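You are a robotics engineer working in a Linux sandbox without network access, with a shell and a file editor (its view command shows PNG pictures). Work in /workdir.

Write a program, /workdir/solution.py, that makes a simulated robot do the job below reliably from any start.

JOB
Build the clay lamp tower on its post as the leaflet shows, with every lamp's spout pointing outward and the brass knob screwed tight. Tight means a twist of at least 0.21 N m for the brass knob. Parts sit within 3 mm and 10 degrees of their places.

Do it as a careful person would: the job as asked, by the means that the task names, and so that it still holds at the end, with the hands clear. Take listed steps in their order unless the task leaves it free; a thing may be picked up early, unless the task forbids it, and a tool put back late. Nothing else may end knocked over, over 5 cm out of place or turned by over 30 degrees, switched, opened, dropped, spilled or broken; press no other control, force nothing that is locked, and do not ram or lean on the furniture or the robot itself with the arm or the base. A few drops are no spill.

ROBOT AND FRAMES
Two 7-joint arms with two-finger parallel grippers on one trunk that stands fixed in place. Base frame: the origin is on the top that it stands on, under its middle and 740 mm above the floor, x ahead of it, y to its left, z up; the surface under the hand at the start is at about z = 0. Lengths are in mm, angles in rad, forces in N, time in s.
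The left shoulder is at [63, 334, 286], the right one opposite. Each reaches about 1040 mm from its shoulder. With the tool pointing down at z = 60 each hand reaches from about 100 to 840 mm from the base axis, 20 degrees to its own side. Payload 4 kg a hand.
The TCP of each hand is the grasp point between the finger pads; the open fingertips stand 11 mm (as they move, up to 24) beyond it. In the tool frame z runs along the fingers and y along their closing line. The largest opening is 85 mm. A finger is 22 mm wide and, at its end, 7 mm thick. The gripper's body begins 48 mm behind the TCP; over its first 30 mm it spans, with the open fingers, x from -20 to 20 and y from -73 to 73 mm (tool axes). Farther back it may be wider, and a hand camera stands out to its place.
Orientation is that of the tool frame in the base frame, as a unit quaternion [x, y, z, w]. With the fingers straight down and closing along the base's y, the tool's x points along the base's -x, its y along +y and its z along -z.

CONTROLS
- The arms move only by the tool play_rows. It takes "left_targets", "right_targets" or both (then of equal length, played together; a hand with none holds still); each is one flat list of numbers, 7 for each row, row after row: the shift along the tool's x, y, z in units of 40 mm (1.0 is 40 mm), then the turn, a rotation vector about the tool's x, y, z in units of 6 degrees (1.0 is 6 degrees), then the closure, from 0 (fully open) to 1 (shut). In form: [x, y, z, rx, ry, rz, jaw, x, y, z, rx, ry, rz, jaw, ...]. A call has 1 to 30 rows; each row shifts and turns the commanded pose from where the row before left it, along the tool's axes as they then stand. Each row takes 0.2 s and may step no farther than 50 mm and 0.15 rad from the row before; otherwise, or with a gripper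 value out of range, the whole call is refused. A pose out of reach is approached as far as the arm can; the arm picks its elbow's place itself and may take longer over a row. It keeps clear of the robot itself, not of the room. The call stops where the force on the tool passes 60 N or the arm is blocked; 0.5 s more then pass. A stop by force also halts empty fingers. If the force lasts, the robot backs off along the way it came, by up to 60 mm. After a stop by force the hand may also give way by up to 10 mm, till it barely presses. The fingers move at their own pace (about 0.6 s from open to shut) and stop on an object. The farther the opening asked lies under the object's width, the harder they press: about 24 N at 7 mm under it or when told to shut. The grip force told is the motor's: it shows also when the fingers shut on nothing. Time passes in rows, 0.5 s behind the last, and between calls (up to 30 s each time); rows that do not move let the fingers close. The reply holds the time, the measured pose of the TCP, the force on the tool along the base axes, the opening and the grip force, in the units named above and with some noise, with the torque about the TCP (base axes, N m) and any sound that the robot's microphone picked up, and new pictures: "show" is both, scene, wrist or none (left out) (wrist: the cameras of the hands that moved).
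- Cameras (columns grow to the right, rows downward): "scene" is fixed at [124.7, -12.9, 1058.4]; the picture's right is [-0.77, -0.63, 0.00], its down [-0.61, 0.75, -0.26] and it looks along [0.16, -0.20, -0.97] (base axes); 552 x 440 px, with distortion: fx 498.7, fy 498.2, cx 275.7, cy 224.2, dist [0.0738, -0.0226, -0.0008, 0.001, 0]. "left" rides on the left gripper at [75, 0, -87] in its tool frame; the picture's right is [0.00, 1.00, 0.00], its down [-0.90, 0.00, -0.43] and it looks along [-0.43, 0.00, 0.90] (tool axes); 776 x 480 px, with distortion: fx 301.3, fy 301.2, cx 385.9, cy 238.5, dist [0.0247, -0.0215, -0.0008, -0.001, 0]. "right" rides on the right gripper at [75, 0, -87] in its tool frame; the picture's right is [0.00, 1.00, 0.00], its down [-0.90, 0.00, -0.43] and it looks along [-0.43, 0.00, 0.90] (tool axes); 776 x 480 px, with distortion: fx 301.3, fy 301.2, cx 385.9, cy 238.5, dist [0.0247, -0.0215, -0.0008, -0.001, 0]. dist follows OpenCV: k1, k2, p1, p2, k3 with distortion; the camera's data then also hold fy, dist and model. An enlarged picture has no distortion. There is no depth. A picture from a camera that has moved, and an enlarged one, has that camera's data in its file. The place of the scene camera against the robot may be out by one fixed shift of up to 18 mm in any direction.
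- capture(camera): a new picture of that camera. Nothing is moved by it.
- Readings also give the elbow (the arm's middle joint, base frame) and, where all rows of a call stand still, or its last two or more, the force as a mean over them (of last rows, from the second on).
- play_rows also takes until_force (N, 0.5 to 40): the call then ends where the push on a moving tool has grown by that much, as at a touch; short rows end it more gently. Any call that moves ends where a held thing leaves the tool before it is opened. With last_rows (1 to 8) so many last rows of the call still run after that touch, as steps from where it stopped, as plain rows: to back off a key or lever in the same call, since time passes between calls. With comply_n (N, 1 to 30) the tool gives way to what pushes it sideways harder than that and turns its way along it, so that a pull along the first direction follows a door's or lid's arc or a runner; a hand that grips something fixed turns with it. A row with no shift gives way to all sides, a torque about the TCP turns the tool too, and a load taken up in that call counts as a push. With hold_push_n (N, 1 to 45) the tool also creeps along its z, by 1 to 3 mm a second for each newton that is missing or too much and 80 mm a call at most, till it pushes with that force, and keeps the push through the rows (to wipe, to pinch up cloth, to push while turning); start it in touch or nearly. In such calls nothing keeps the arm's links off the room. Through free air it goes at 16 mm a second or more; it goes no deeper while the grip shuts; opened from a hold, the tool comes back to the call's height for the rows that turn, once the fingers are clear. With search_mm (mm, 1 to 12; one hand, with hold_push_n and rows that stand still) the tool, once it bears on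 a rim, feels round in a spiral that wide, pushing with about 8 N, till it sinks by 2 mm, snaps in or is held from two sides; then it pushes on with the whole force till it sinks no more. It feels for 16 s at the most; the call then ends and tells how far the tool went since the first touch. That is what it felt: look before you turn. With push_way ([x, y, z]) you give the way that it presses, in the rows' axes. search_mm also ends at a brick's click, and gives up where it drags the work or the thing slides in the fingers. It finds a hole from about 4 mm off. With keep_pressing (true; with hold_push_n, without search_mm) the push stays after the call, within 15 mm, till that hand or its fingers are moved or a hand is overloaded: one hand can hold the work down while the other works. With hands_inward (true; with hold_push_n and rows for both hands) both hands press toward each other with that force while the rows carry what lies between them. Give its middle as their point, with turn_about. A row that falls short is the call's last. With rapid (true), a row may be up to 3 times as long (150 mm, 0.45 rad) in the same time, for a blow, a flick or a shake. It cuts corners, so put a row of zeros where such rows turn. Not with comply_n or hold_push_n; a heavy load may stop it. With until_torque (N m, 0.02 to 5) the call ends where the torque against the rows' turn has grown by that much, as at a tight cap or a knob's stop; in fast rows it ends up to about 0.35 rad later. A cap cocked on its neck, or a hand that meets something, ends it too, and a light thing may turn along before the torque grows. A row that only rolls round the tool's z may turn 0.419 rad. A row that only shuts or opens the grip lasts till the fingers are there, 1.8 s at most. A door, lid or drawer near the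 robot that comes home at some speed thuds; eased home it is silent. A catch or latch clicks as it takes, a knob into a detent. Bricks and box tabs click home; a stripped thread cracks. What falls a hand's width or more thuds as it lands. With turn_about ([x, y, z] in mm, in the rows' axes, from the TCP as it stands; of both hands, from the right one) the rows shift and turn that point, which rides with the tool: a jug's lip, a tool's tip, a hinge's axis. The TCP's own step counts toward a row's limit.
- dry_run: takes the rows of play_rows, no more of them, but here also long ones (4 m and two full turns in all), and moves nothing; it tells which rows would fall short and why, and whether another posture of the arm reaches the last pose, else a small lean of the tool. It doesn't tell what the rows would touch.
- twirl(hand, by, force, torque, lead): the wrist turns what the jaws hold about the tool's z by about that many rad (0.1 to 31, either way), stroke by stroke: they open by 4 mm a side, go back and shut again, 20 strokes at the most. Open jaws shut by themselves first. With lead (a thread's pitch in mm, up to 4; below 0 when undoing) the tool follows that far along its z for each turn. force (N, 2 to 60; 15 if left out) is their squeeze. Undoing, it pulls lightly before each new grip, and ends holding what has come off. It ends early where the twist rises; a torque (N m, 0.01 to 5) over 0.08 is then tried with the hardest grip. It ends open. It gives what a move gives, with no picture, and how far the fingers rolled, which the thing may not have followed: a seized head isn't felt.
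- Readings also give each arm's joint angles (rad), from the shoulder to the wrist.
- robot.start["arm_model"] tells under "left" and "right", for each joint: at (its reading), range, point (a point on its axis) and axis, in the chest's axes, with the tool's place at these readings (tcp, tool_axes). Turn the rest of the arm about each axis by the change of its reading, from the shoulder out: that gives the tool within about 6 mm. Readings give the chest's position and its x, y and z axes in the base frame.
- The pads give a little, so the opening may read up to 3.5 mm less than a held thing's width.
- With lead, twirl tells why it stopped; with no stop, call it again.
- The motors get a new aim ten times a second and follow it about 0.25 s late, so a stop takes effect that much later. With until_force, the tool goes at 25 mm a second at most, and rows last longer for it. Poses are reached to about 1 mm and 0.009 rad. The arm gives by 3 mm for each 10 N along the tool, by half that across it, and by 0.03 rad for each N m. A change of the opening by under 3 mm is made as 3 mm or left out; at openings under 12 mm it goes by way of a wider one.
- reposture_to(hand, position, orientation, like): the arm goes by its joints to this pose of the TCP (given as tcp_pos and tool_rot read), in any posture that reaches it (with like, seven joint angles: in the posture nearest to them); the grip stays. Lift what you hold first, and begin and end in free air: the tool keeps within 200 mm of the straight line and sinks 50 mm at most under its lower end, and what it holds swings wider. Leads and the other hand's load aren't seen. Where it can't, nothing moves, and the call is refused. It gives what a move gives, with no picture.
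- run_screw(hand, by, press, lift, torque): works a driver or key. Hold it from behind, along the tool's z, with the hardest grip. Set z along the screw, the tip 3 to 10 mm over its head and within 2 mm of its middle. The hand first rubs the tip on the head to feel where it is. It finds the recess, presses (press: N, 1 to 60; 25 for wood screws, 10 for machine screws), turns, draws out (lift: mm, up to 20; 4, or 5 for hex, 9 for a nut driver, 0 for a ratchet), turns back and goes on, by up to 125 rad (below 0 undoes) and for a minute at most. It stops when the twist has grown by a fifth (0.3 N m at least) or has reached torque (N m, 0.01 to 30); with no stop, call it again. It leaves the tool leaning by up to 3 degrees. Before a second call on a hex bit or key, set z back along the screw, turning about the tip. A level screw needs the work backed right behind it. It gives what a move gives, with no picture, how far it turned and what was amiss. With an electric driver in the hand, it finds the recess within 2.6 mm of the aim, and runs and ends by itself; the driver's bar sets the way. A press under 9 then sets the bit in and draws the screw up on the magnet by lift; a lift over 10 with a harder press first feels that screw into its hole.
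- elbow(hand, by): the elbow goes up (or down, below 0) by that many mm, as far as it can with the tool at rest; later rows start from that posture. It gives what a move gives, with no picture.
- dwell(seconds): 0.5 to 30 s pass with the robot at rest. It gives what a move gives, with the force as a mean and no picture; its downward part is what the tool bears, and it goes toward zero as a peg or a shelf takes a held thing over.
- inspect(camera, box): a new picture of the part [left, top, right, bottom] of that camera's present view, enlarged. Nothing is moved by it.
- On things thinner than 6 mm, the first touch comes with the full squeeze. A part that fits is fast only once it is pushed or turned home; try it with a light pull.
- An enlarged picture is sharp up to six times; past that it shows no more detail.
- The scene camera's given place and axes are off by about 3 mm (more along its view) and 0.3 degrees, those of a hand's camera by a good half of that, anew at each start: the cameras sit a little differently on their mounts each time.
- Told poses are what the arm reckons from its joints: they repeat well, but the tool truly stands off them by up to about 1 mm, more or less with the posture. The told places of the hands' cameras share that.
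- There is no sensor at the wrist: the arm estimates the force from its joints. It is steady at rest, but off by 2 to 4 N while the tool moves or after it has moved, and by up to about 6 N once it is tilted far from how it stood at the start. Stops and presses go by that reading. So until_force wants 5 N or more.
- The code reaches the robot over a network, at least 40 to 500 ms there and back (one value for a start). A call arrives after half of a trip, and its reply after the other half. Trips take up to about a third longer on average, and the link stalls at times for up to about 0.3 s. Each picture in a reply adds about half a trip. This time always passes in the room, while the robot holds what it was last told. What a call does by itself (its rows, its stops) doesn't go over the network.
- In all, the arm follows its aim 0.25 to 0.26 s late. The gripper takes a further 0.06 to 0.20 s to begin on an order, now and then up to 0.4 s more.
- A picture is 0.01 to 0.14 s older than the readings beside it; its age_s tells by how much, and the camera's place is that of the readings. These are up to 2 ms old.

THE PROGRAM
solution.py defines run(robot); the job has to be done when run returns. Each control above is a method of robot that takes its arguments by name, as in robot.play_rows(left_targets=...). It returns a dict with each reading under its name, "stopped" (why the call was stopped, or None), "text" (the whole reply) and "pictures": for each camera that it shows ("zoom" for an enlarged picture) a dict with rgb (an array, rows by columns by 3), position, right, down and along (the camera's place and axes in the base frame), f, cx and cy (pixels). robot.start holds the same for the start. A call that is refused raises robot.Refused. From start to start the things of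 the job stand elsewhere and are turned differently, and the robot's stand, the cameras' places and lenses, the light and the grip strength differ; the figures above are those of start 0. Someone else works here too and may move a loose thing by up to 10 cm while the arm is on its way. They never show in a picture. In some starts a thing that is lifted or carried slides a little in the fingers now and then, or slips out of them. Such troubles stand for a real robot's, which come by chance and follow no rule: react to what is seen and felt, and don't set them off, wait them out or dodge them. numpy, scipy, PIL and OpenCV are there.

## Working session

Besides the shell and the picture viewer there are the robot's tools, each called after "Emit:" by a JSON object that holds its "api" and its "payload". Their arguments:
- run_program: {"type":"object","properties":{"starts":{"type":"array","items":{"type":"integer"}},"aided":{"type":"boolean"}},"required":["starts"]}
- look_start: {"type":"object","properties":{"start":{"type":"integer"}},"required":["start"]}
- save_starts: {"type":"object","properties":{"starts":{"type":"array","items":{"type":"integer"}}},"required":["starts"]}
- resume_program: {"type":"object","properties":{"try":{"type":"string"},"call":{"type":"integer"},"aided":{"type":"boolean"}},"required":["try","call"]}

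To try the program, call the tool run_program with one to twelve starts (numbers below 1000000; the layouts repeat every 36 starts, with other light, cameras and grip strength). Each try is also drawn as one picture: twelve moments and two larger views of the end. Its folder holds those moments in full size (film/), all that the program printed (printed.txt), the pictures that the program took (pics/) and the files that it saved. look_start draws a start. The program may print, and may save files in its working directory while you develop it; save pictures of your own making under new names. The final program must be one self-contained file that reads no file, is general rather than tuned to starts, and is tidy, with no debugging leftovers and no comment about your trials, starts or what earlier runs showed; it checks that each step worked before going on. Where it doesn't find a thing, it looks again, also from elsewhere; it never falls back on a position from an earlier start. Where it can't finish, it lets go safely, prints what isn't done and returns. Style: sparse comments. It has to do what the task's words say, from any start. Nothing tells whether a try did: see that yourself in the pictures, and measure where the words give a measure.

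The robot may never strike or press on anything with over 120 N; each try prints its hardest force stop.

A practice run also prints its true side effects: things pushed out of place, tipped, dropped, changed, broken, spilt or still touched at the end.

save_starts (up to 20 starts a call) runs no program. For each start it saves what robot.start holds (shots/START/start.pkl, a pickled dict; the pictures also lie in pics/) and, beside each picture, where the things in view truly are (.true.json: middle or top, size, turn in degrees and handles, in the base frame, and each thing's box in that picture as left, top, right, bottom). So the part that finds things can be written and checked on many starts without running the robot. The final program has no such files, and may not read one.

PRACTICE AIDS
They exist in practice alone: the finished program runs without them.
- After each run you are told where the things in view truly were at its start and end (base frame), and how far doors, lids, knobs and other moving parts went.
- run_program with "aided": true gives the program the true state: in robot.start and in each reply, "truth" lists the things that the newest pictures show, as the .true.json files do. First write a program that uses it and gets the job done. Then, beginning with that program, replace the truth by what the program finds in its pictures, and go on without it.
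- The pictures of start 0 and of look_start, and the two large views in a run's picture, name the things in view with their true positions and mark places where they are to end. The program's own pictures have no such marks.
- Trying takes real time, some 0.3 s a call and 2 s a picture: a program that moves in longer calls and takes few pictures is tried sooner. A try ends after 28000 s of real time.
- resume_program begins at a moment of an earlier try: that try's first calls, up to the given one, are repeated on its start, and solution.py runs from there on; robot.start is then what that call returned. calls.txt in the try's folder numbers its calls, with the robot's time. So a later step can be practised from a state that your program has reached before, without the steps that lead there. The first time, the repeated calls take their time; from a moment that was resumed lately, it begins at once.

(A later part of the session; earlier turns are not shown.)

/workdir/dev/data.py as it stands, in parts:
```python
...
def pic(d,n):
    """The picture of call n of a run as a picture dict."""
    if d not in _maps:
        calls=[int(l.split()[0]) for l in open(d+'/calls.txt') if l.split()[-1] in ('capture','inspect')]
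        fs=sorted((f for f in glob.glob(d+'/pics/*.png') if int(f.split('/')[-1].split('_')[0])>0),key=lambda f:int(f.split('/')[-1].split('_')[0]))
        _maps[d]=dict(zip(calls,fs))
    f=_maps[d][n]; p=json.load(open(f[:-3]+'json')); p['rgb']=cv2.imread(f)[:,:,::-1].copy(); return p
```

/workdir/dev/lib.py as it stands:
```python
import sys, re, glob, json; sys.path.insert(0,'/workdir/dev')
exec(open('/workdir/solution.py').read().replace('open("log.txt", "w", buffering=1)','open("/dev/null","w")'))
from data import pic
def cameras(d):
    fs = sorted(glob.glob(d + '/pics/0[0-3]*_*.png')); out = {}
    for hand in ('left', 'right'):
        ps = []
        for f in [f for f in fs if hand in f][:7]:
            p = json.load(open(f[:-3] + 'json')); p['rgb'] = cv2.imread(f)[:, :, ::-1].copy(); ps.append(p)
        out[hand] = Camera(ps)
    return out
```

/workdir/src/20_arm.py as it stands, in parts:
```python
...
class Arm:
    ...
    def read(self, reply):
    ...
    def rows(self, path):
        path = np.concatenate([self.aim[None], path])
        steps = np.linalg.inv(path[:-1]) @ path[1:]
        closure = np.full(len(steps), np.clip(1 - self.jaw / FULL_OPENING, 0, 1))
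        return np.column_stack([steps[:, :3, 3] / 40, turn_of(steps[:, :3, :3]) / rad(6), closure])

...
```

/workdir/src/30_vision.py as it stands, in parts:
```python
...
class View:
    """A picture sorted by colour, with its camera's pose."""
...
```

```bash
cd /workdir; cat src/05_dev.py; cat src/40_plan.py
```

```text
import time, pickle, sys, os
_log = open("log.txt", "w", buffering=1)
_state = {"time": 0.0, "truth": {}, "n": 0, "t0": time.time()}
np.set_printoptions(precision=1, suppress=True, linewidth=200)
_names = {'foot': 'lamp tower foot', 'red lamp': 'red oil lamp', 'yellow lamp': 'yellow oil lamp'}
def note(*a):
    print("%5.0f" % _state["time"], *a, file=_log)
class _Watch:
    def __init__(s, robot): s._r, s.start, s.Refused = robot, robot.start, robot.Refused; s._see(robot.start)
    def _see(s, r):
        _state["time"] = r.get("time", _state["time"])
        if r.get("truth") and r.get("pictures"): _state["truth"] = r["truth"]; _state.setdefault("all", []).extend(r["truth"])
    def __getattr__(s, name):
        def call(**kw):
            r = getattr(s._r, name)(**kw); _state["n"] += 1; s._see(r); return r
        return call
def watch(robot): return _Watch(robot)
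def _mid(kind, P):
    c = kind.middle[0] + ([4, 0, 0] if 'lamp' in kind.name else 0)
    if 'tier' in kind.name: c = np.array([0, 0, 16.0])
    if kind.name == 'foot': c = np.array([0, 0, 96.5])
    return P[:3, :3] @ c + P[:3, 3]
def _err(thing, truth):
    k, P = thing.kind, thing.pose
    c = [t for t in truth if t["name"] == _names.get(k.name, k.name)]
    if not c: return "at %s tilt %.0f" % (thing.middle, np.degrees(tilt(P))), 0
    t = min(c[::-1], key=lambda t: np.linalg.norm(_mid(k, P) - t["centre"])); e = _mid(k, P) - t["centre"]
    yaw = np.degrees(np.arctan2(P[1, 0], P[0, 0])) + (90 if 'lamp' in k.name else 0)
    dy = wrap(yaw - t['yaw'], np.degrees(k.period)) if k.period and t['tilt'] < 10 else 0
    tt = min(t['tilt'], 180 - t['tilt']) if 'bead' in k.name else t['tilt']; mt = np.degrees(tilt(P))
    if 'bead' in k.name: mt = min(mt, 180 - mt)
    return "err %s tilt %.0f/%d dyaw %.1f" % (e, mt, tt, dy), np.linalg.norm(e) > 4.5 or abs(mt - tt) > 8 or abs(dy) > 6
def _overlay(v, thing, shown, size=300):
    gap, valid, rim, normal, scale = [a[0] for a in v.gaps(thing.kind, thing.pose[None], shown, 3)]
    px, _ = v.project(rim); c = (px.min(0) + px.max(0)) / 2; k = size / 2 / (np.ptp(px, axis=0).max() * 0.62)
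    im = cv2.warpAffine(np.clip(v.rgb[:, :, ::-1], 0, 255).astype('u1'), np.array([[k, 0, size / 2 - k * c[0]], [0, k, size / 2 - k * c[1]]]), (size, size))
    e, _ = v.project(rim + normal * gap[:, None])
    for a, b, ok in zip((px - c) * k + size / 2, (e - c) * k + size / 2, valid):
        a, b = tuple(np.round(a).astype(int).tolist()), tuple(np.round(b).astype(int).tolist())
        if ok: cv2.line(im, a, b, (255, 0, 0), 1)
        cv2.circle(im, a, 1, (0, 255, 0) if ok else (255, 0, 255), -1)
    return im
def check(job, what, thing, misfit, seen, views):
    tag = "%04d_%s_%s" % (_state["n"], what.split()[0], thing.kind.name.replace(" ", ""))
    note("  ", what, thing.kind.name, "m%.2f n%d" % (misfit, seen), _err(thing, _state["truth"])[0], "#%d" % _state["n"])
    cv2.imwrite("o_" + tag + ".jpg", np.hstack([_overlay(v, thing, s) for v, s in job.table.sights(thing, views)]))
def report(job, views):
    note("survey:", len(job.table.things), "things; offsets", *[a.camera.offset for a in job.arms], "real %.0f" % (time.time() - _state["t0"]))
    for th in job.table.things:
        s, bad = _err(th, _state.get("all", [])[-200:])
        if bad and th.kind is not POST: note("   off:", th.kind.name, th.middle, s)
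    H = stamp(job.table.ground, job.table.pieces())
    cv2.imwrite("o_%04d_map.jpg" % _state["n"], cv2.applyColorMap((np.sqrt(np.minimum(H, 300) / 300) * 255).astype('u1'), cv2.COLORMAP_TURBO)[::-1, ::-1])
def change(a, b, axes):
    return (b[:3, 3] - a[:3, 3]) @ axes, np.degrees(turn_of(b[:3, :3] @ a[:3, :3].T)) @ axes
def describe(thing, grip):
    T = thing.pose @ grip
    return "tilt %.0f lean %.0f az %.0f z %.0f | world slant %.0f toward %.0f" % (np.degrees(tilt(thing.pose)), np.degrees(np.arctan2(grip[2, 0], -grip[2, 2])), np.degrees(np.arctan2(grip[0, 1], -grip[1, 1])), grip[2, 3], np.degrees(np.arccos(min(1, -T[2, 2]))), np.degrees(np.arctan2(T[0, 1], -T[1, 1])))
def post_truth(job, view, square, clearness):
    t = [t for t in _state.get("all", []) if "foot" in t["name"]][-1:]
    note("   post", np.degrees(heading(square)), "clear %.2f" % clearness, (square - job.post.pose)[:2, 3], *[("err", square[:2, 3] - a["centre"][:2], wrap(np.degrees(heading(square)) - a["yaw"], 90)) for a in t])
    px = view.project(apply(square, np.array([[4.5, 4.5, 0], [4.5, -4.5, 0], [-4.5, -4.5, 0], [-4.5, 4.5, 0]])))[0]; c = px.mean(0); k = 150 / np.ptp(px, axis=0).max()
    im = cv2.warpAffine(np.clip(view.rgb[:, :, ::-1], 0, 255).astype('u1'), np.array([[k, 0, 150 - k * c[0]], [0, k, 150 - k * c[1]]]), (300, 300))
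    for p in (px - c) * k + 150: cv2.circle(im, tuple(np.round(p).astype(int).tolist()), 2, (0, 255, 0), -1)
    cv2.imwrite("o_%04d_post.jpg" % _state["n"], im)
def _dump(**kw):
    with open("track.pkl", "ab") as f: pickle.dump(kw, f)
def imprinted(arm, view, thing):
    _dump(n=_state["n"], what="imprint", kind=thing.kind.name, hand=arm.hand, pose=thing.pose, at=arm.at, white=arm.camera.white, offset=arm.camera.offset)
def followed(job, arm, view, frame, match):
    thing = arm.held; kind = thing.kind
    _dump(n=_state["n"], what="follow", pose=thing.pose, found=frame, at=arm.at, truth=[t for t in _state["truth"] if t["name"] == _names.get(kind.name, kind.name)])
    a, b = thing.pose @ arm.imprint.pivot, frame @ arm.imprint.pivot
    note("   follow %.2f n%d d%s r%s" % (match, len(arm.imprint.points), *change(a, b, a[:3, :3])), _err(Thing(kind, frame), _state["truth"])[0], "#%d" % _state["n"])
    px = view.project(apply(frame, arm.imprint.points))[0]; c = (px.min(0) + px.max(0)) / 2; k = 150 / (np.ptp(px, axis=0).max() * 0.62)
    im = cv2.warpAffine(np.clip(view.rgb[:, :, ::-1] * 1.3, 0, 255).astype('u1'), np.array([[k, 0, 150 - k * c[0]], [0, k, 150 - k * c[1]]]), (300, 300))
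    for p in np.round((px - c) * k + 150).astype(int): im[p[1], p[0]] = (0, 255, 0)
    cv2.imwrite("o_%04d_follow_%s.jpg" % (_state["n"], kind.name.replace(" ", "")), im)
ONLY_LOOK = False
def peak():
    import resource; return resource.getrusage(resource.RUSAGE_SELF).ru_maxrss // 1024
def dump_state(job, thing=None, name=None):
    t = job.table
    with open(name or "state_%04d.pkl" % _state["n"], "wb") as f:
        pickle.dump(dict(things=[(x.kind.name, x.pose, x.placed) for x in t.things], ground=cv2.imencode(".png", (t.ground * 10).astype("u2"))[1], level=cv2.imencode(".png", (t.level * 10).astype("u2"))[1],
                         wall=t.wall, centre=job.centre, joints=[a.joints for a in job.arms], at=[a.at for a in job.arms], thing=t.things.index(thing) if thing else None,
                         done=[t.things.index(x) for x in job.done], stack=job.stack, post_heading=job.post_heading), f)
def look_only(job):
    for th in sorted((x for x in job.table.things if not x.placed), key=lambda x: x.middle[1]):
        try: job.examine(th)
        except (Trouble, job.robot.Refused) as e: note("TROUBLE", e, th.middle); job.recover()
    try: job.measure_post()
    except (Trouble, job.robot.Refused) as e: note("TROUBLE", e)
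    job.take_over(None); dump_state(job, name="state.pkl"); note("rss", peak())
def elbow_check(arm, guess, reply, options):
    real = arm.forward(arm.joints[None])[2][0, 3]; off = real - guess[1][0, -1, 3]; margin = min(real[1], guess[1][0, :, 3, 1].min()) - arm.wall
    if np.linalg.norm(off) > 25 or margin < 60: note("   elbow", arm.hand, "off", off, "wall %.0f" % margin, guess[0][0, -1], arm.joints, "#%d" % _state["n"])


# ---------------------------------------------------------------- planning

PLAY, SPOUT, TOPPLES = 14.0, 8.0, rad(46)
AZIMUTHS = np.arange(24) * np.pi / 12
LEANS = rad([-65, -50, -35, -18, 0, 18, 35, 48, 56, 63, 71, 80, 90, 105, 125, 145])


def fingertip(opening):
    """How far the fingertips stand beyond the TCP."""
    return np.sqrt(57.15 ** 2 - (opening / 2 - 5) ** 2) - 32.9


def boxes(step, *spans):
    """Points on the faces of boxes (x, y, z ranges), mirrored in y."""
    points = []
    for span in spans:
        grid = np.stack(np.meshgrid(*[np.linspace(a, b, int(np.ceil((b - a) / step)) + 1) for a, b in span]), -1).reshape(-1, 3)
        points.append(grid[((grid == grid.min(0)) | (grid == grid.max(0))).any(1)])
    points = np.concatenate(points)
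    return np.concatenate([points, points[points[:, 1] > 0] * [1, -1, 1]]).astype(np.float32)


def hand_shape(width):
    """Points on the fingers and on the rest of the hand, as it opens round a part of that width."""
    half, tip = width / 2, fingertip(width)
    out = half + PLAY / 2
    fingers = boxes(5, ((-7.5, 7.5), (half, out + 7), (tip - 1, tip)), ((-11, 11), (half, out + 7), (tip - 38, tip - 3)),
                    ((-8, 8), (out + 7, out + 14), (tip - 42, tip - 7)))
    body = boxes(13, ((-18, 18), (half, out + 33), (-55, tip - 43)), ((-20, 20), (0, 62 + out / 3.3), (-98, -48)),
                 ((-55, -32), (0, 22), (-122, -85)), ((-37, 97), (0, 21), (-117, -100)), ((63, 97), (0, 21), (-100, -84)),
                 ((35, 80), (0, 47), (-175, -133)))
    tube = [np.column_stack([(38 if z > -160 else 47) * ring_of(20), np.full(20, z)]) for z in np.arange(-100, -340, -15)]
    return fingers, np.concatenate([body] + tube).astype(np.float32)


def length_of(kind):
    return kind.width + SPOUT if kind in LAMPS else kind.height


def grips_of(kind, lengthwise=False):
    """Tool poses in the part's frame (by azimuth, lean and place on the pads) and what speaks against each.

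    A part is taken across, or lengthwise where nothing else will do."""
    if lengthwise and not kind.period:
        azimuth, roll, depth = np.meshgrid(AZIMUTHS, [0, np.pi], [6.0, 9.0], indexing="ij")
        axes = spin(azimuth) @ turn([np.pi / 2, 0, 0]) @ spin(roll)
        return pose(kind.middle - axes[..., 2] * (fingertip(kind.height) - depth)[..., None], axes), 0.06 * (13 - depth)
    low, high = kind.band
    azimuth, lean, height, depth = (grid.reshape(len(AZIMUTHS), len(LEANS), -1) for grid in np.meshgrid(
        AZIMUTHS, LEANS, np.linspace(max(low, high - 14), high + 2, 6), [4.0, 8.0, 12.0, 18.0], indexing="ij"))
    axes, tip = tool_axes(azimuth, lean), fingertip(length_of(kind) if lengthwise else kind.width)
    tools = pose(height[..., None] * UP - axes[..., 2] * (tip - depth)[..., None], axes)
    band = apply(np.linalg.inv(tools), np.outer(np.arange(low, high + 0.1, 0.5), UP))
    touch = ((np.abs(band[..., 0]) < 9.5) & (np.abs(band[..., 2] - tip + 18) < 16)).sum(-1) / 2
    cost = np.where(touch < 5, np.inf, 0.25 * np.maximum(12 - touch, 0)) + 0.06 * np.maximum(13 - depth, 0) + 2 * (depth < 6)
    if kind.period > np.pi:
        askew = np.abs(wrap(azimuth, np.pi))
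        cost += np.where((askew > rad(50)) == lengthwise, askew ** 2, np.inf)
    elif kind.period:
        cost[apply(tools, np.concatenate(hand_shape(kind.width))[::3])[..., 2].min(-1) < RING_TOP + 2.5] = np.inf
    return shifted(tools, [SPOUT / 2 * lengthwise, 0, 0]), cost


class Room:
    """The space that one arm may use: over all that stands on the table, and under the other arm. `slack` widens it."""

    def __init__(self, table, arm, other, without, slack):
        self.slack, self.mishaps = slack, table.mishaps
        self.load = apply(arm.grip, arm.held.kind.points) if arm.held else None
        columns = [solid((0, 50), (WALL, 50))] + [solid((0, 50, *a.base), (335, 50, *a.base)) for a in (arm, other)]
        chain = [*other.forward(other.joints[None])[2][0, [1, 3, 5]], other.at[:3, 3]]
        links = [solid((WALL - z + radius, radius, x, y)) for a, b, radius in zip(chain, chain[1:], (65, 60, 110))
                 for x, y, z in np.linspace(a, b, 12)]
        limits = np.dstack([stamp(table.ground, table.pieces(without) + columns), stamp(0, links)])
        self.maps = {distance: cv2.dilate(limits, disc(distance)) for distance in (0, 2, 6, 8, 16)}
        self.maps[45] = cv2.dilate(cv2.dilate(self.maps[16], disc(15)), disc(14))

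    def clearance(self, points, *distances):
        index, height = cells(points), points[..., 2]
        limits = [self.maps[distance][index] for distance in distances]
        return [np.minimum(height - limit[..., 0], WALL - limit[..., 1] - height).min(-1) for limit in limits]

    def crowding(self, tools, shape):
        """For each tool pose: 0 with room to spare, more where it is tight or went wrong before, infinite at a touch."""
        cost = np.zeros(len(tools))
        for first in range(0, len(tools), 500):
            part = tools[first:first + 500].astype(np.float32)
            fingers, wider = self.clearance(apply(part, shape[0]), 2 - self.slack, 6)
            body, widest = self.clearance(apply(part, shape[1]), 8 - self.slack, 16)
            touch = (fingers < 1.8 - self.slack) | (body < 4 - self.slack)
            cost[first:first + 500] = np.where(touch, np.inf, ramp(wider, 4.5, 1.5) + ramp(widest, 14, 2))
        for mishap in self.mishaps:
            cost += 3 * (apart(tools, mishap) < 25) * (np.abs(tools[:, :3, 1] @ mishap[:3, 1]) * (tools[:, :3, 2] @ mishap[:3, 2]) > 0.92)
        return cost

    def clear(self, path, joint_points, shape, load=None):
        """Whether the forearm and the hand keep clear on the way and, while up high, the load as well."""
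        forearm = joint_points[:, [3]] + np.linspace(0, 1, 8)[:, None] * (joint_points[:, [5]] - joint_points[:, [3]])
        dense = np.concatenate([path[:1], between(path[:-1], path[1:], 3).reshape(-1, 4, 4)])
        load = self.load if load is None else load
        if load is not None:
            hits = self.clearance(apply(dense, load), 8 - self.slack)[0] < 4
            if hits[dense[:, 2, 3] > HOVER - 5].any() and not hits[0]:
                return False
        return self.clearance(forearm, 45)[0].min() > 50 and np.isfinite(self.crowding(dense, shape)).all()


def awkward(arm, tools):
    """A quick guess at how badly the poses suit the arm."""
    wrist = tools[..., :3, 3] - WRIST * tools[..., :3, 2] - arm.points[1]
    facing = (unit(tools[..., :2, 0] + tools[..., :2, 2]) * unit(wrist[..., :2])).sum(-1)
    far = np.maximum(np.linalg.norm(wrist, axis=-1), np.linalg.norm(wrist + (hovering(tools) - tools)[..., :3, 3], axis=-1))
    near = np.linalg.norm(wrist, axis=-1)
    return np.where((near < 250) | (far > 728), np.inf, 0.35 * (1 - facing) + ramp(near, 330, 250) + ramp(far, 640, 730))


def strain(arm, joints, paths):
    """Plays the paths through: their cost, the joint angles and the joints' places."""
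    angles, places, misses = arm.follow(joints, paths)
    margin = np.minimum(angles - arm.limits[:, 0], arm.limits[:, 1] - angles)
    cost = 3 * np.maximum(0.3 - margin.min(1), 0).sum(-1) + 0.06 * np.abs(np.diff(angles, axis=1)).sum((1, 2))
    wound = ramp(np.abs(wrap(angles[..., 2], np.pi)), 0.7, 1.3) * ramp(np.abs(angles[..., 1]), 0.5, 0.3)
    elbow = places[:, :, 3, 1] - arm.wall - ELBOW - 40 * wound
    cost += ramp(np.abs(angles[..., 5]).min(1), 0.3, 0.05) + 1.5 * ramp(elbow.min(1), 60, 0)
    fails = (margin[:, 1:].min((1, 2)) < 0.03) | (misses.max(1) > 3) | (elbow.min(1) < np.minimum(elbow[:, 0], 0))
    return np.where(fails, np.inf, cost), angles, places


class Routes:
    """For each goal the better of the two ways round: up, across, and straight down onto it."""

    ACROSS, DOWN = 18, 4

    def __init__(self, arm, joints, starts, goals):
        starts, over = np.broadcast_to(hovering(starts), goals.shape), hovering(goals)
        paths = np.concatenate([np.concatenate([starts[:, None], arm.swing(starts, over, long_way, self.ACROSS - 1),
                                                between(over, goals, self.DOWN)], 1) for long_way in (0, 1)])
        cost, angles, places = strain(arm, np.tile(np.broadcast_to(joints, (len(goals), 7)), (2, 1)), paths)
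        best = cost.reshape(2, -1).argmin(0) * len(goals) + np.arange(len(goals))
        self.cost, self.paths, self.places, self.joints = cost[best], paths[best], places[best], angles[best, self.ACROSS - 1]

    def clear(self, index, room, shape, load=None):
        return room.clear(self.paths[index], self.places[index], shape, load)


def slant(tools):
    """The cost of a leaning hand, above all with the camera underneath or fingers that do not close level."""
    cost = 0.8 * (1 + tools[..., 2, 2]) + 3 * tools[..., 2, 1] ** 2 + 2.5 * np.minimum(tools[..., 2, 0], 0) ** 2
    return np.where(tools[..., 2, 2] > 0.05, np.inf, cost)


Plan = namedtuple("Plan", "cost arm grip width path direct")


def plan_reach(arm, room, goals, width, cost=0.0):
    """The best of the tool poses: its index, the way to over it and the cost."""
    shape = hand_shape(width)
    cost = cost + slant(goals) + np.minimum(awkward(arm, goals), 5) + room.crowding(goals, shape)
    index = np.argsort(cost)[:min(120, np.isfinite(cost).sum())]
    if len(index):
        routes = Routes(arm, arm.joints, arm.at, goals[index])
        cost = cost[index] + routes.cost
        for i in np.argsort(cost)[:min(40, np.isfinite(cost).sum())]:
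            if routes.clear(i, room, shape) and arm.can_follow(routes.paths[i]):
                return index[i], routes.paths[i, :Routes.ACROSS], cost[i]
    note("   no reach", arm.hand, len(goals), len(index), np.isfinite(cost).sum(), arm.joints)  # dev


def plan_fetch(arms, rooms, thing, targets, active):
    """The best arm, grip and way over the part, such that it can then be brought to one of the targets."""
    shape, (grips, cost) = hand_shape(thing.kind.width), grips_of(thing.kind)
    picks = thing.pose @ grips
    places = targets[:, None, None, None] @ grips
    options = []
    for arm, room in zip(arms, rooms):
        at_pick = cost + slant(picks) + awkward(arm, picks)
        at_pick[np.isfinite(at_pick)] += room.crowding(picks[np.isfinite(at_pick)], shape)
        total = at_pick + slant(places) + awkward(arm, places)
        total[np.isfinite(total)] += room.crowding(places[np.isfinite(total)], shape)
        best = np.argsort(total.min(-1), axis=None)[:160]
        index = np.unravel_index(best[np.isfinite(total.min(-1).flat[best])], total.shape[:-1])
        index += (total.argmin(-1)[index],)
        if len(index[0]):
            there = Routes(arm, arm.joints, arm.at, picks[index[1:]])
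            onward = Routes(arm, there.joints, picks[index[1:]], places[index])
            total = total[index] + there.cost + onward.cost + 0.3 * (arm is not active)
            options += [(total[i], arm, room, there, onward, i, grips[index[1:]][i]) for i in np.flatnonzero(np.isfinite(total))]
    for total, arm, room, there, onward, i, grip in sorted(options, key=lambda option: option[0])[:60]:
        load = apply(np.linalg.inv(grip), thing.kind.points)
        if there.clear(i, room, shape) and onward.clear(i, room, shape, load) and arm.can_follow(there.paths[i]):
            return Plan(total, arm, grip, thing.kind.width, there.paths[i, :Routes.ACROSS], True)


def ways_down(kind, grips, width):
    """For each grip the tool poses that set the part down on the origin, and their cost: upright is best."""
    upright = [grips] if kind.flip is None else [grips, kind.flip @ grips]
    leaning = [np.broadcast_to(frame, grips.shape) for frame in pose(axes=tool_axes(0.0, LEANS[LEANS < rad(85)]))]
    tools = np.stack(upright + leaning, 1)
    parts = tools @ np.linalg.inv(grips)[:, None]
    under = apply(parts, kind.middle)[..., 0, :]
    under[..., 2] = apply(parts, kind.points)[..., 2].min(-1)
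    tools, lean = shifted(tools, -under), tilt(parts) if kind.flip is None else np.abs(wrap(tilt(parts), np.pi))
    scrapes = apply(tools, np.concatenate(hand_shape(width))[::3])[..., 2].min(-1) < 1
    return tools, np.where(scrapes | (lean > kind.rests[-1] + 0.3), np.inf, 2 * (lean > 0.02) + 2 * lean + 4 * (lean > TOPPLES))


def plan_shift(arms, rooms, thing, active):
    """The best arm, grip and way over the part, only to set it down again where it is easier to take."""
    kind, plans = thing.kind, []
    for lengthwise in range(1 + (length_of(kind) > kind.width)):
        for arm, room in zip(arms, rooms):
            width, (grips, cost) = (length_of(kind) if lengthwise else kind.width) - 2 * room.slack, grips_of(kind, lengthwise)
            picks = thing.pose @ grips
            usable, crowding = np.isfinite(cost + slant(picks) + awkward(arm, picks)), np.zeros(cost.shape)
            crowding[usable] = room.crowding(picks[usable], hand_shape(width))
            usable &= np.isfinite(crowding)
            if usable.any():
                tools, rest = ways_down(kind, grips[usable], width)
                cost[usable] += (rest + slant(tools)).min(1) + 0.3 * (arm is not active)
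                cost[~usable] = np.inf
                index = *np.indices(cost.shape[:2]).reshape(2, -1), (cost + crowding).argmin(-1).ravel()
                found = plan_reach(arm, room, picks[index], width, cost[index])
                plans += [Plan(found[2], arm, grips[index][found[0]], width, found[1], False)] if found else []
    return min(plans, key=lambda plan: plan.cost, default=None)
```

```bash
cd /workdir; cat dev/data.py | head -30; grep -n "^ *50[0-9]\|^ *49[5-9]" runs/021_start60/calls.txt | cut -c1-150; ls runs/021_start60/pics | wc -l; ls runs/021_start60/pics | tail -5
```

```text
import pickle,glob,cv2,json,numpy as np
def survey(d):
    ps=pickle.load(open(d+'/survey.pkl','rb'))
    fs=sorted(f for f in glob.glob(d+'/pics/*.png') if not f.split('/')[-1].startswith('000'))
    truth={}
    for p,f in zip(ps,fs):
        p['rgb']=cv2.imread(f)[:,:,::-1].copy()
        for t in p['truth']: truth[(t['name'],tuple(t['centre']))]=t
    return ps,list(truth.values())
_maps={}
def pic(d,n):
    """The picture of call n of a run as a picture dict."""
    if d not in _maps:
        calls=[int(l.split()[0]) for l in open(d+'/calls.txt') if l.split()[-1] in ('capture','inspect')]
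        fs=sorted((f for f in glob.glob(d+'/pics/*.png') if int(f.split('/')[-1].split('_')[0])>0),key=lambda f:int(f.split('/')[-1].split('_')[0]))
        _maps[d]=dict(zip(calls,fs))
    f=_maps[d][n]; p=json.load(open(f[:-3]+'json')); p['rgb']=cv2.imread(f)[:,:,::-1].copy(); return p
495:495 696.6 s play_rows
496:496 699.7 s play_rows
497:497 700.1 s capture
498:498 700.6 s dry_run
499:499 702.4 s play_rows
500:500 702.6 s inspect
501:501 703.1 s dry_run
502:502 704.9 s play_rows
503:503 705.1 s inspect
504:504 706.8 s dry_run
505:505 708.0 s play_rows
506:506 709.8 s play_rows
507:507 712.0 s play_rows
508:508 712.2 s inspect
509:509 713.5 s dry_run
404
926_right.png
929_right.json
929_right.png
932_right.json
932_right.png
```

```bash
cd /workdir; cat > /tmp/h.py <<'E'
exec(open('/workdir/dev/lib.py').read())
d='runs/021_start60'; C=cameras(d); rows=[]
for n in (497,500,503,508):
    v=View(C['right'],pic(d,n)); im=np.clip(v.rgb[:,:,::-1],0,255).astype('u1'); m=im.copy(); m[v.hidden]=(255,0,255)
    g=(np.dstack([v.colours['gold']]*3)*255).astype('u1')
    rows.append(cv2.resize(np.hstack([im,m,g]),None,fx=0.6,fy=0.6))
cv2.imwrite('my/a.png',np.vstack(rows))
E
python3 /tmp/h.py
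```

```text
(no output)
```

View /workdir/my/a.png

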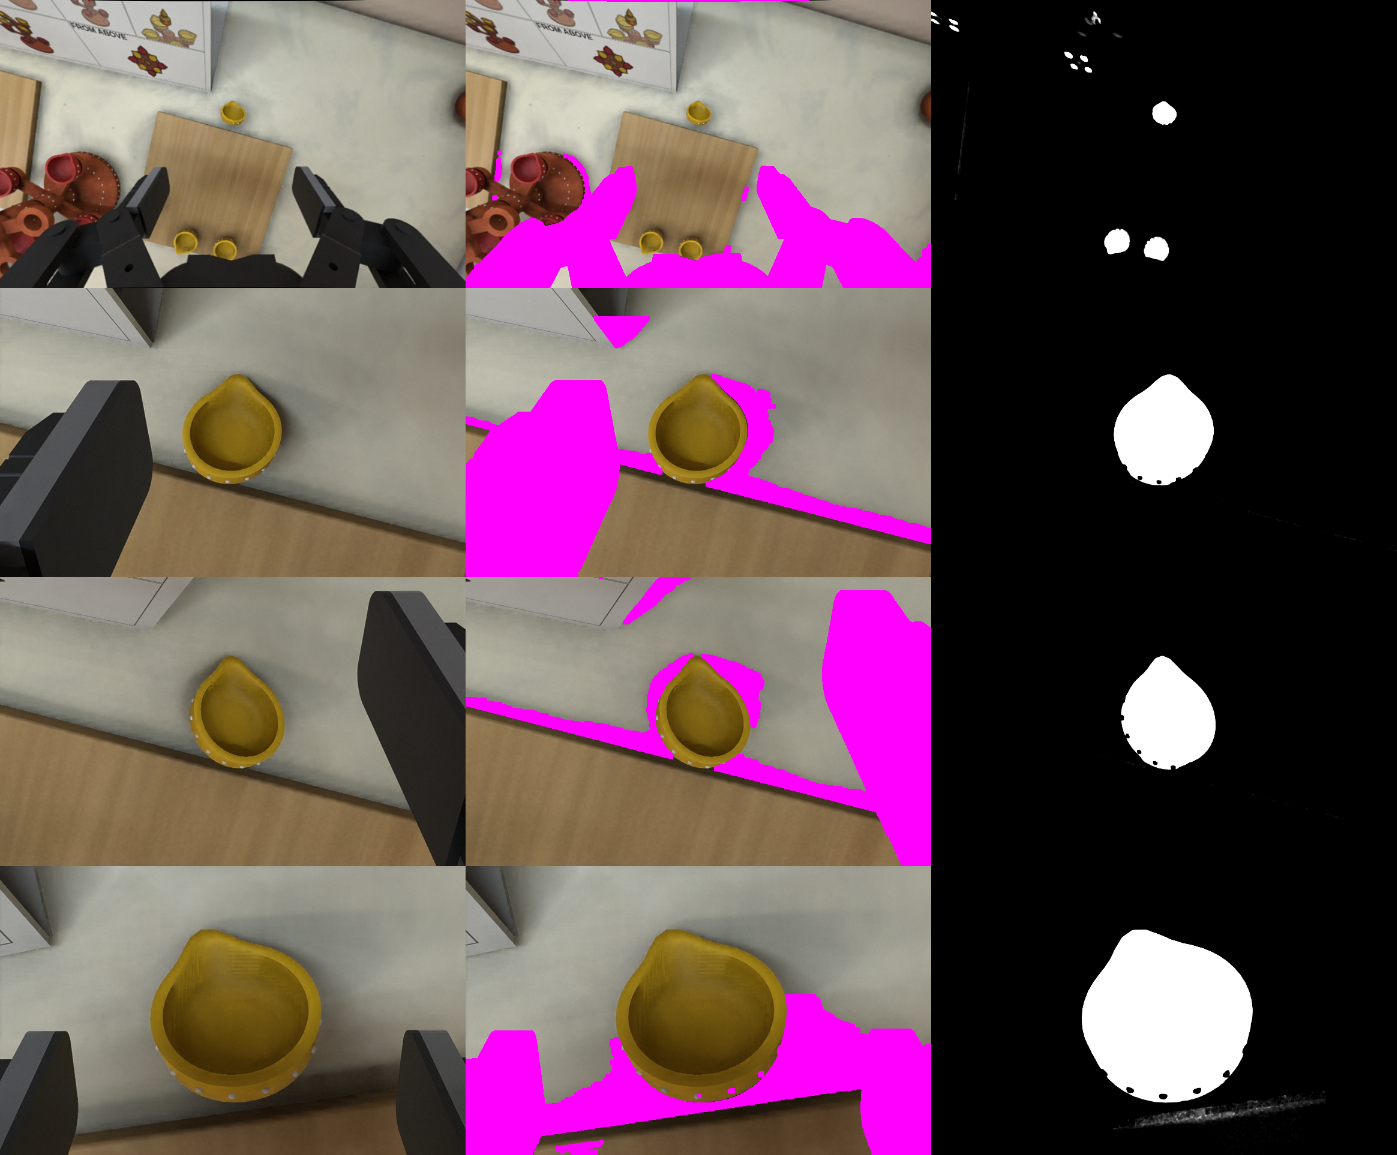

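```bash
cd /workdir; cat runs/021_start60/pics/926_right.json | head -c 900; echo; cat /tmp/ed.py; cat dev/resurvey.py; cat dev/errs.py
```

```text
{"position": [506.6, 102.4, 413.6], "right": [-0.0077, -1.0, -0.0014], "down": [-0.9041, 0.0063, 0.4273], "along": [-0.4273, 0.0046, -0.9041], "f": 301.3, "cx": 385.9, "cy": 238.5, "fy": 301.2, "dist": [0.0247, -0.0215, -0.0008, -0.001, 0], "model": "radial", "age_s": 0.018}
def sub(path, a, b, n=1):
    s = open(path).read()
    assert s.count(a) >= 1, (path, a)
    open(path, 'w').write(s.replace(a, b) if n == 0 else s.replace(a, b, n))
def span(path, a, b, new):
    s = open(path).read(); i = s.index(a); j = s.index(b, i) if b else len(s)
    open(path, 'w').write(s[:i] + new + s[j:])
G,P,V,A,T,L,J,D = ('/workdir/src/'+n for n in ('10_geom.py','15_parts.py','30_vision.py','20_arm.py','35_table.py','40_plan.py','50_job.py','05_dev.py'))
exec(open('/workdir/dev/harness.py').read())
def surveys(d):
    """For each survey of a run: the call numbers of its eight pictures and the hands."""
    calls=[(int(l.split()[0]),float(l.split()[1])) for l in open(d+'/calls.txt') if l.split()[-1]=='capture']
    times=[float(l.split()[0]) for l in open(d+'/log.txt') if 'survey:' in l]
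    return [[n for n,t in calls if t<=T+0.6][-8:] for T in times]
def views_of(d,ns,cam=None):
    cam=cam or cameras(d)
    return [View(cam['left' if i<4 else 'right'],pic(d,n)) for i,n in enumerate(ns)]
def table_before(d,n):
    fs=[f for f in sorted(glob.glob(d+'/state_*')) if int(f[-8:-4])>n] or sorted(glob.glob(d+'/state_*'))[-1:]
    t=Table(); st=pickle.load(open(fs[0],'rb'))
    if st['done'] and n>60:
        for name,P,placed in st['things']:
            if placed: th=Thing(KINDS[name],P); th.placed=True; t.things.append(th)
    return t
import sys,re,glob,numpy as np
for f in sorted(glob.glob(sys.argv[1]+'*/log.txt')):
    print('==',f.split('/')[1])
    for l in open(f):
        m=re.search(r'examine (.*) m([\d.]+) n(\d+) err \[(.*)\] tilt (\d+)/(\d+) dyaw (\S+)',l)
        if m:
            e=np.array(m[4].split(),float)
            if np.linalg.norm(e)>3 or abs(int(m[5])-int(m[6]))>4 or abs(float(m[7]))>4 or float(m[2])>0.9: print(l.rstrip()[:170])
        elif re.search('TROUBLE|off:|stopped|reposture|no reach|rss|post|survey',l) and 'survey: 15' not in l: print(l.rstrip()[:170])
```

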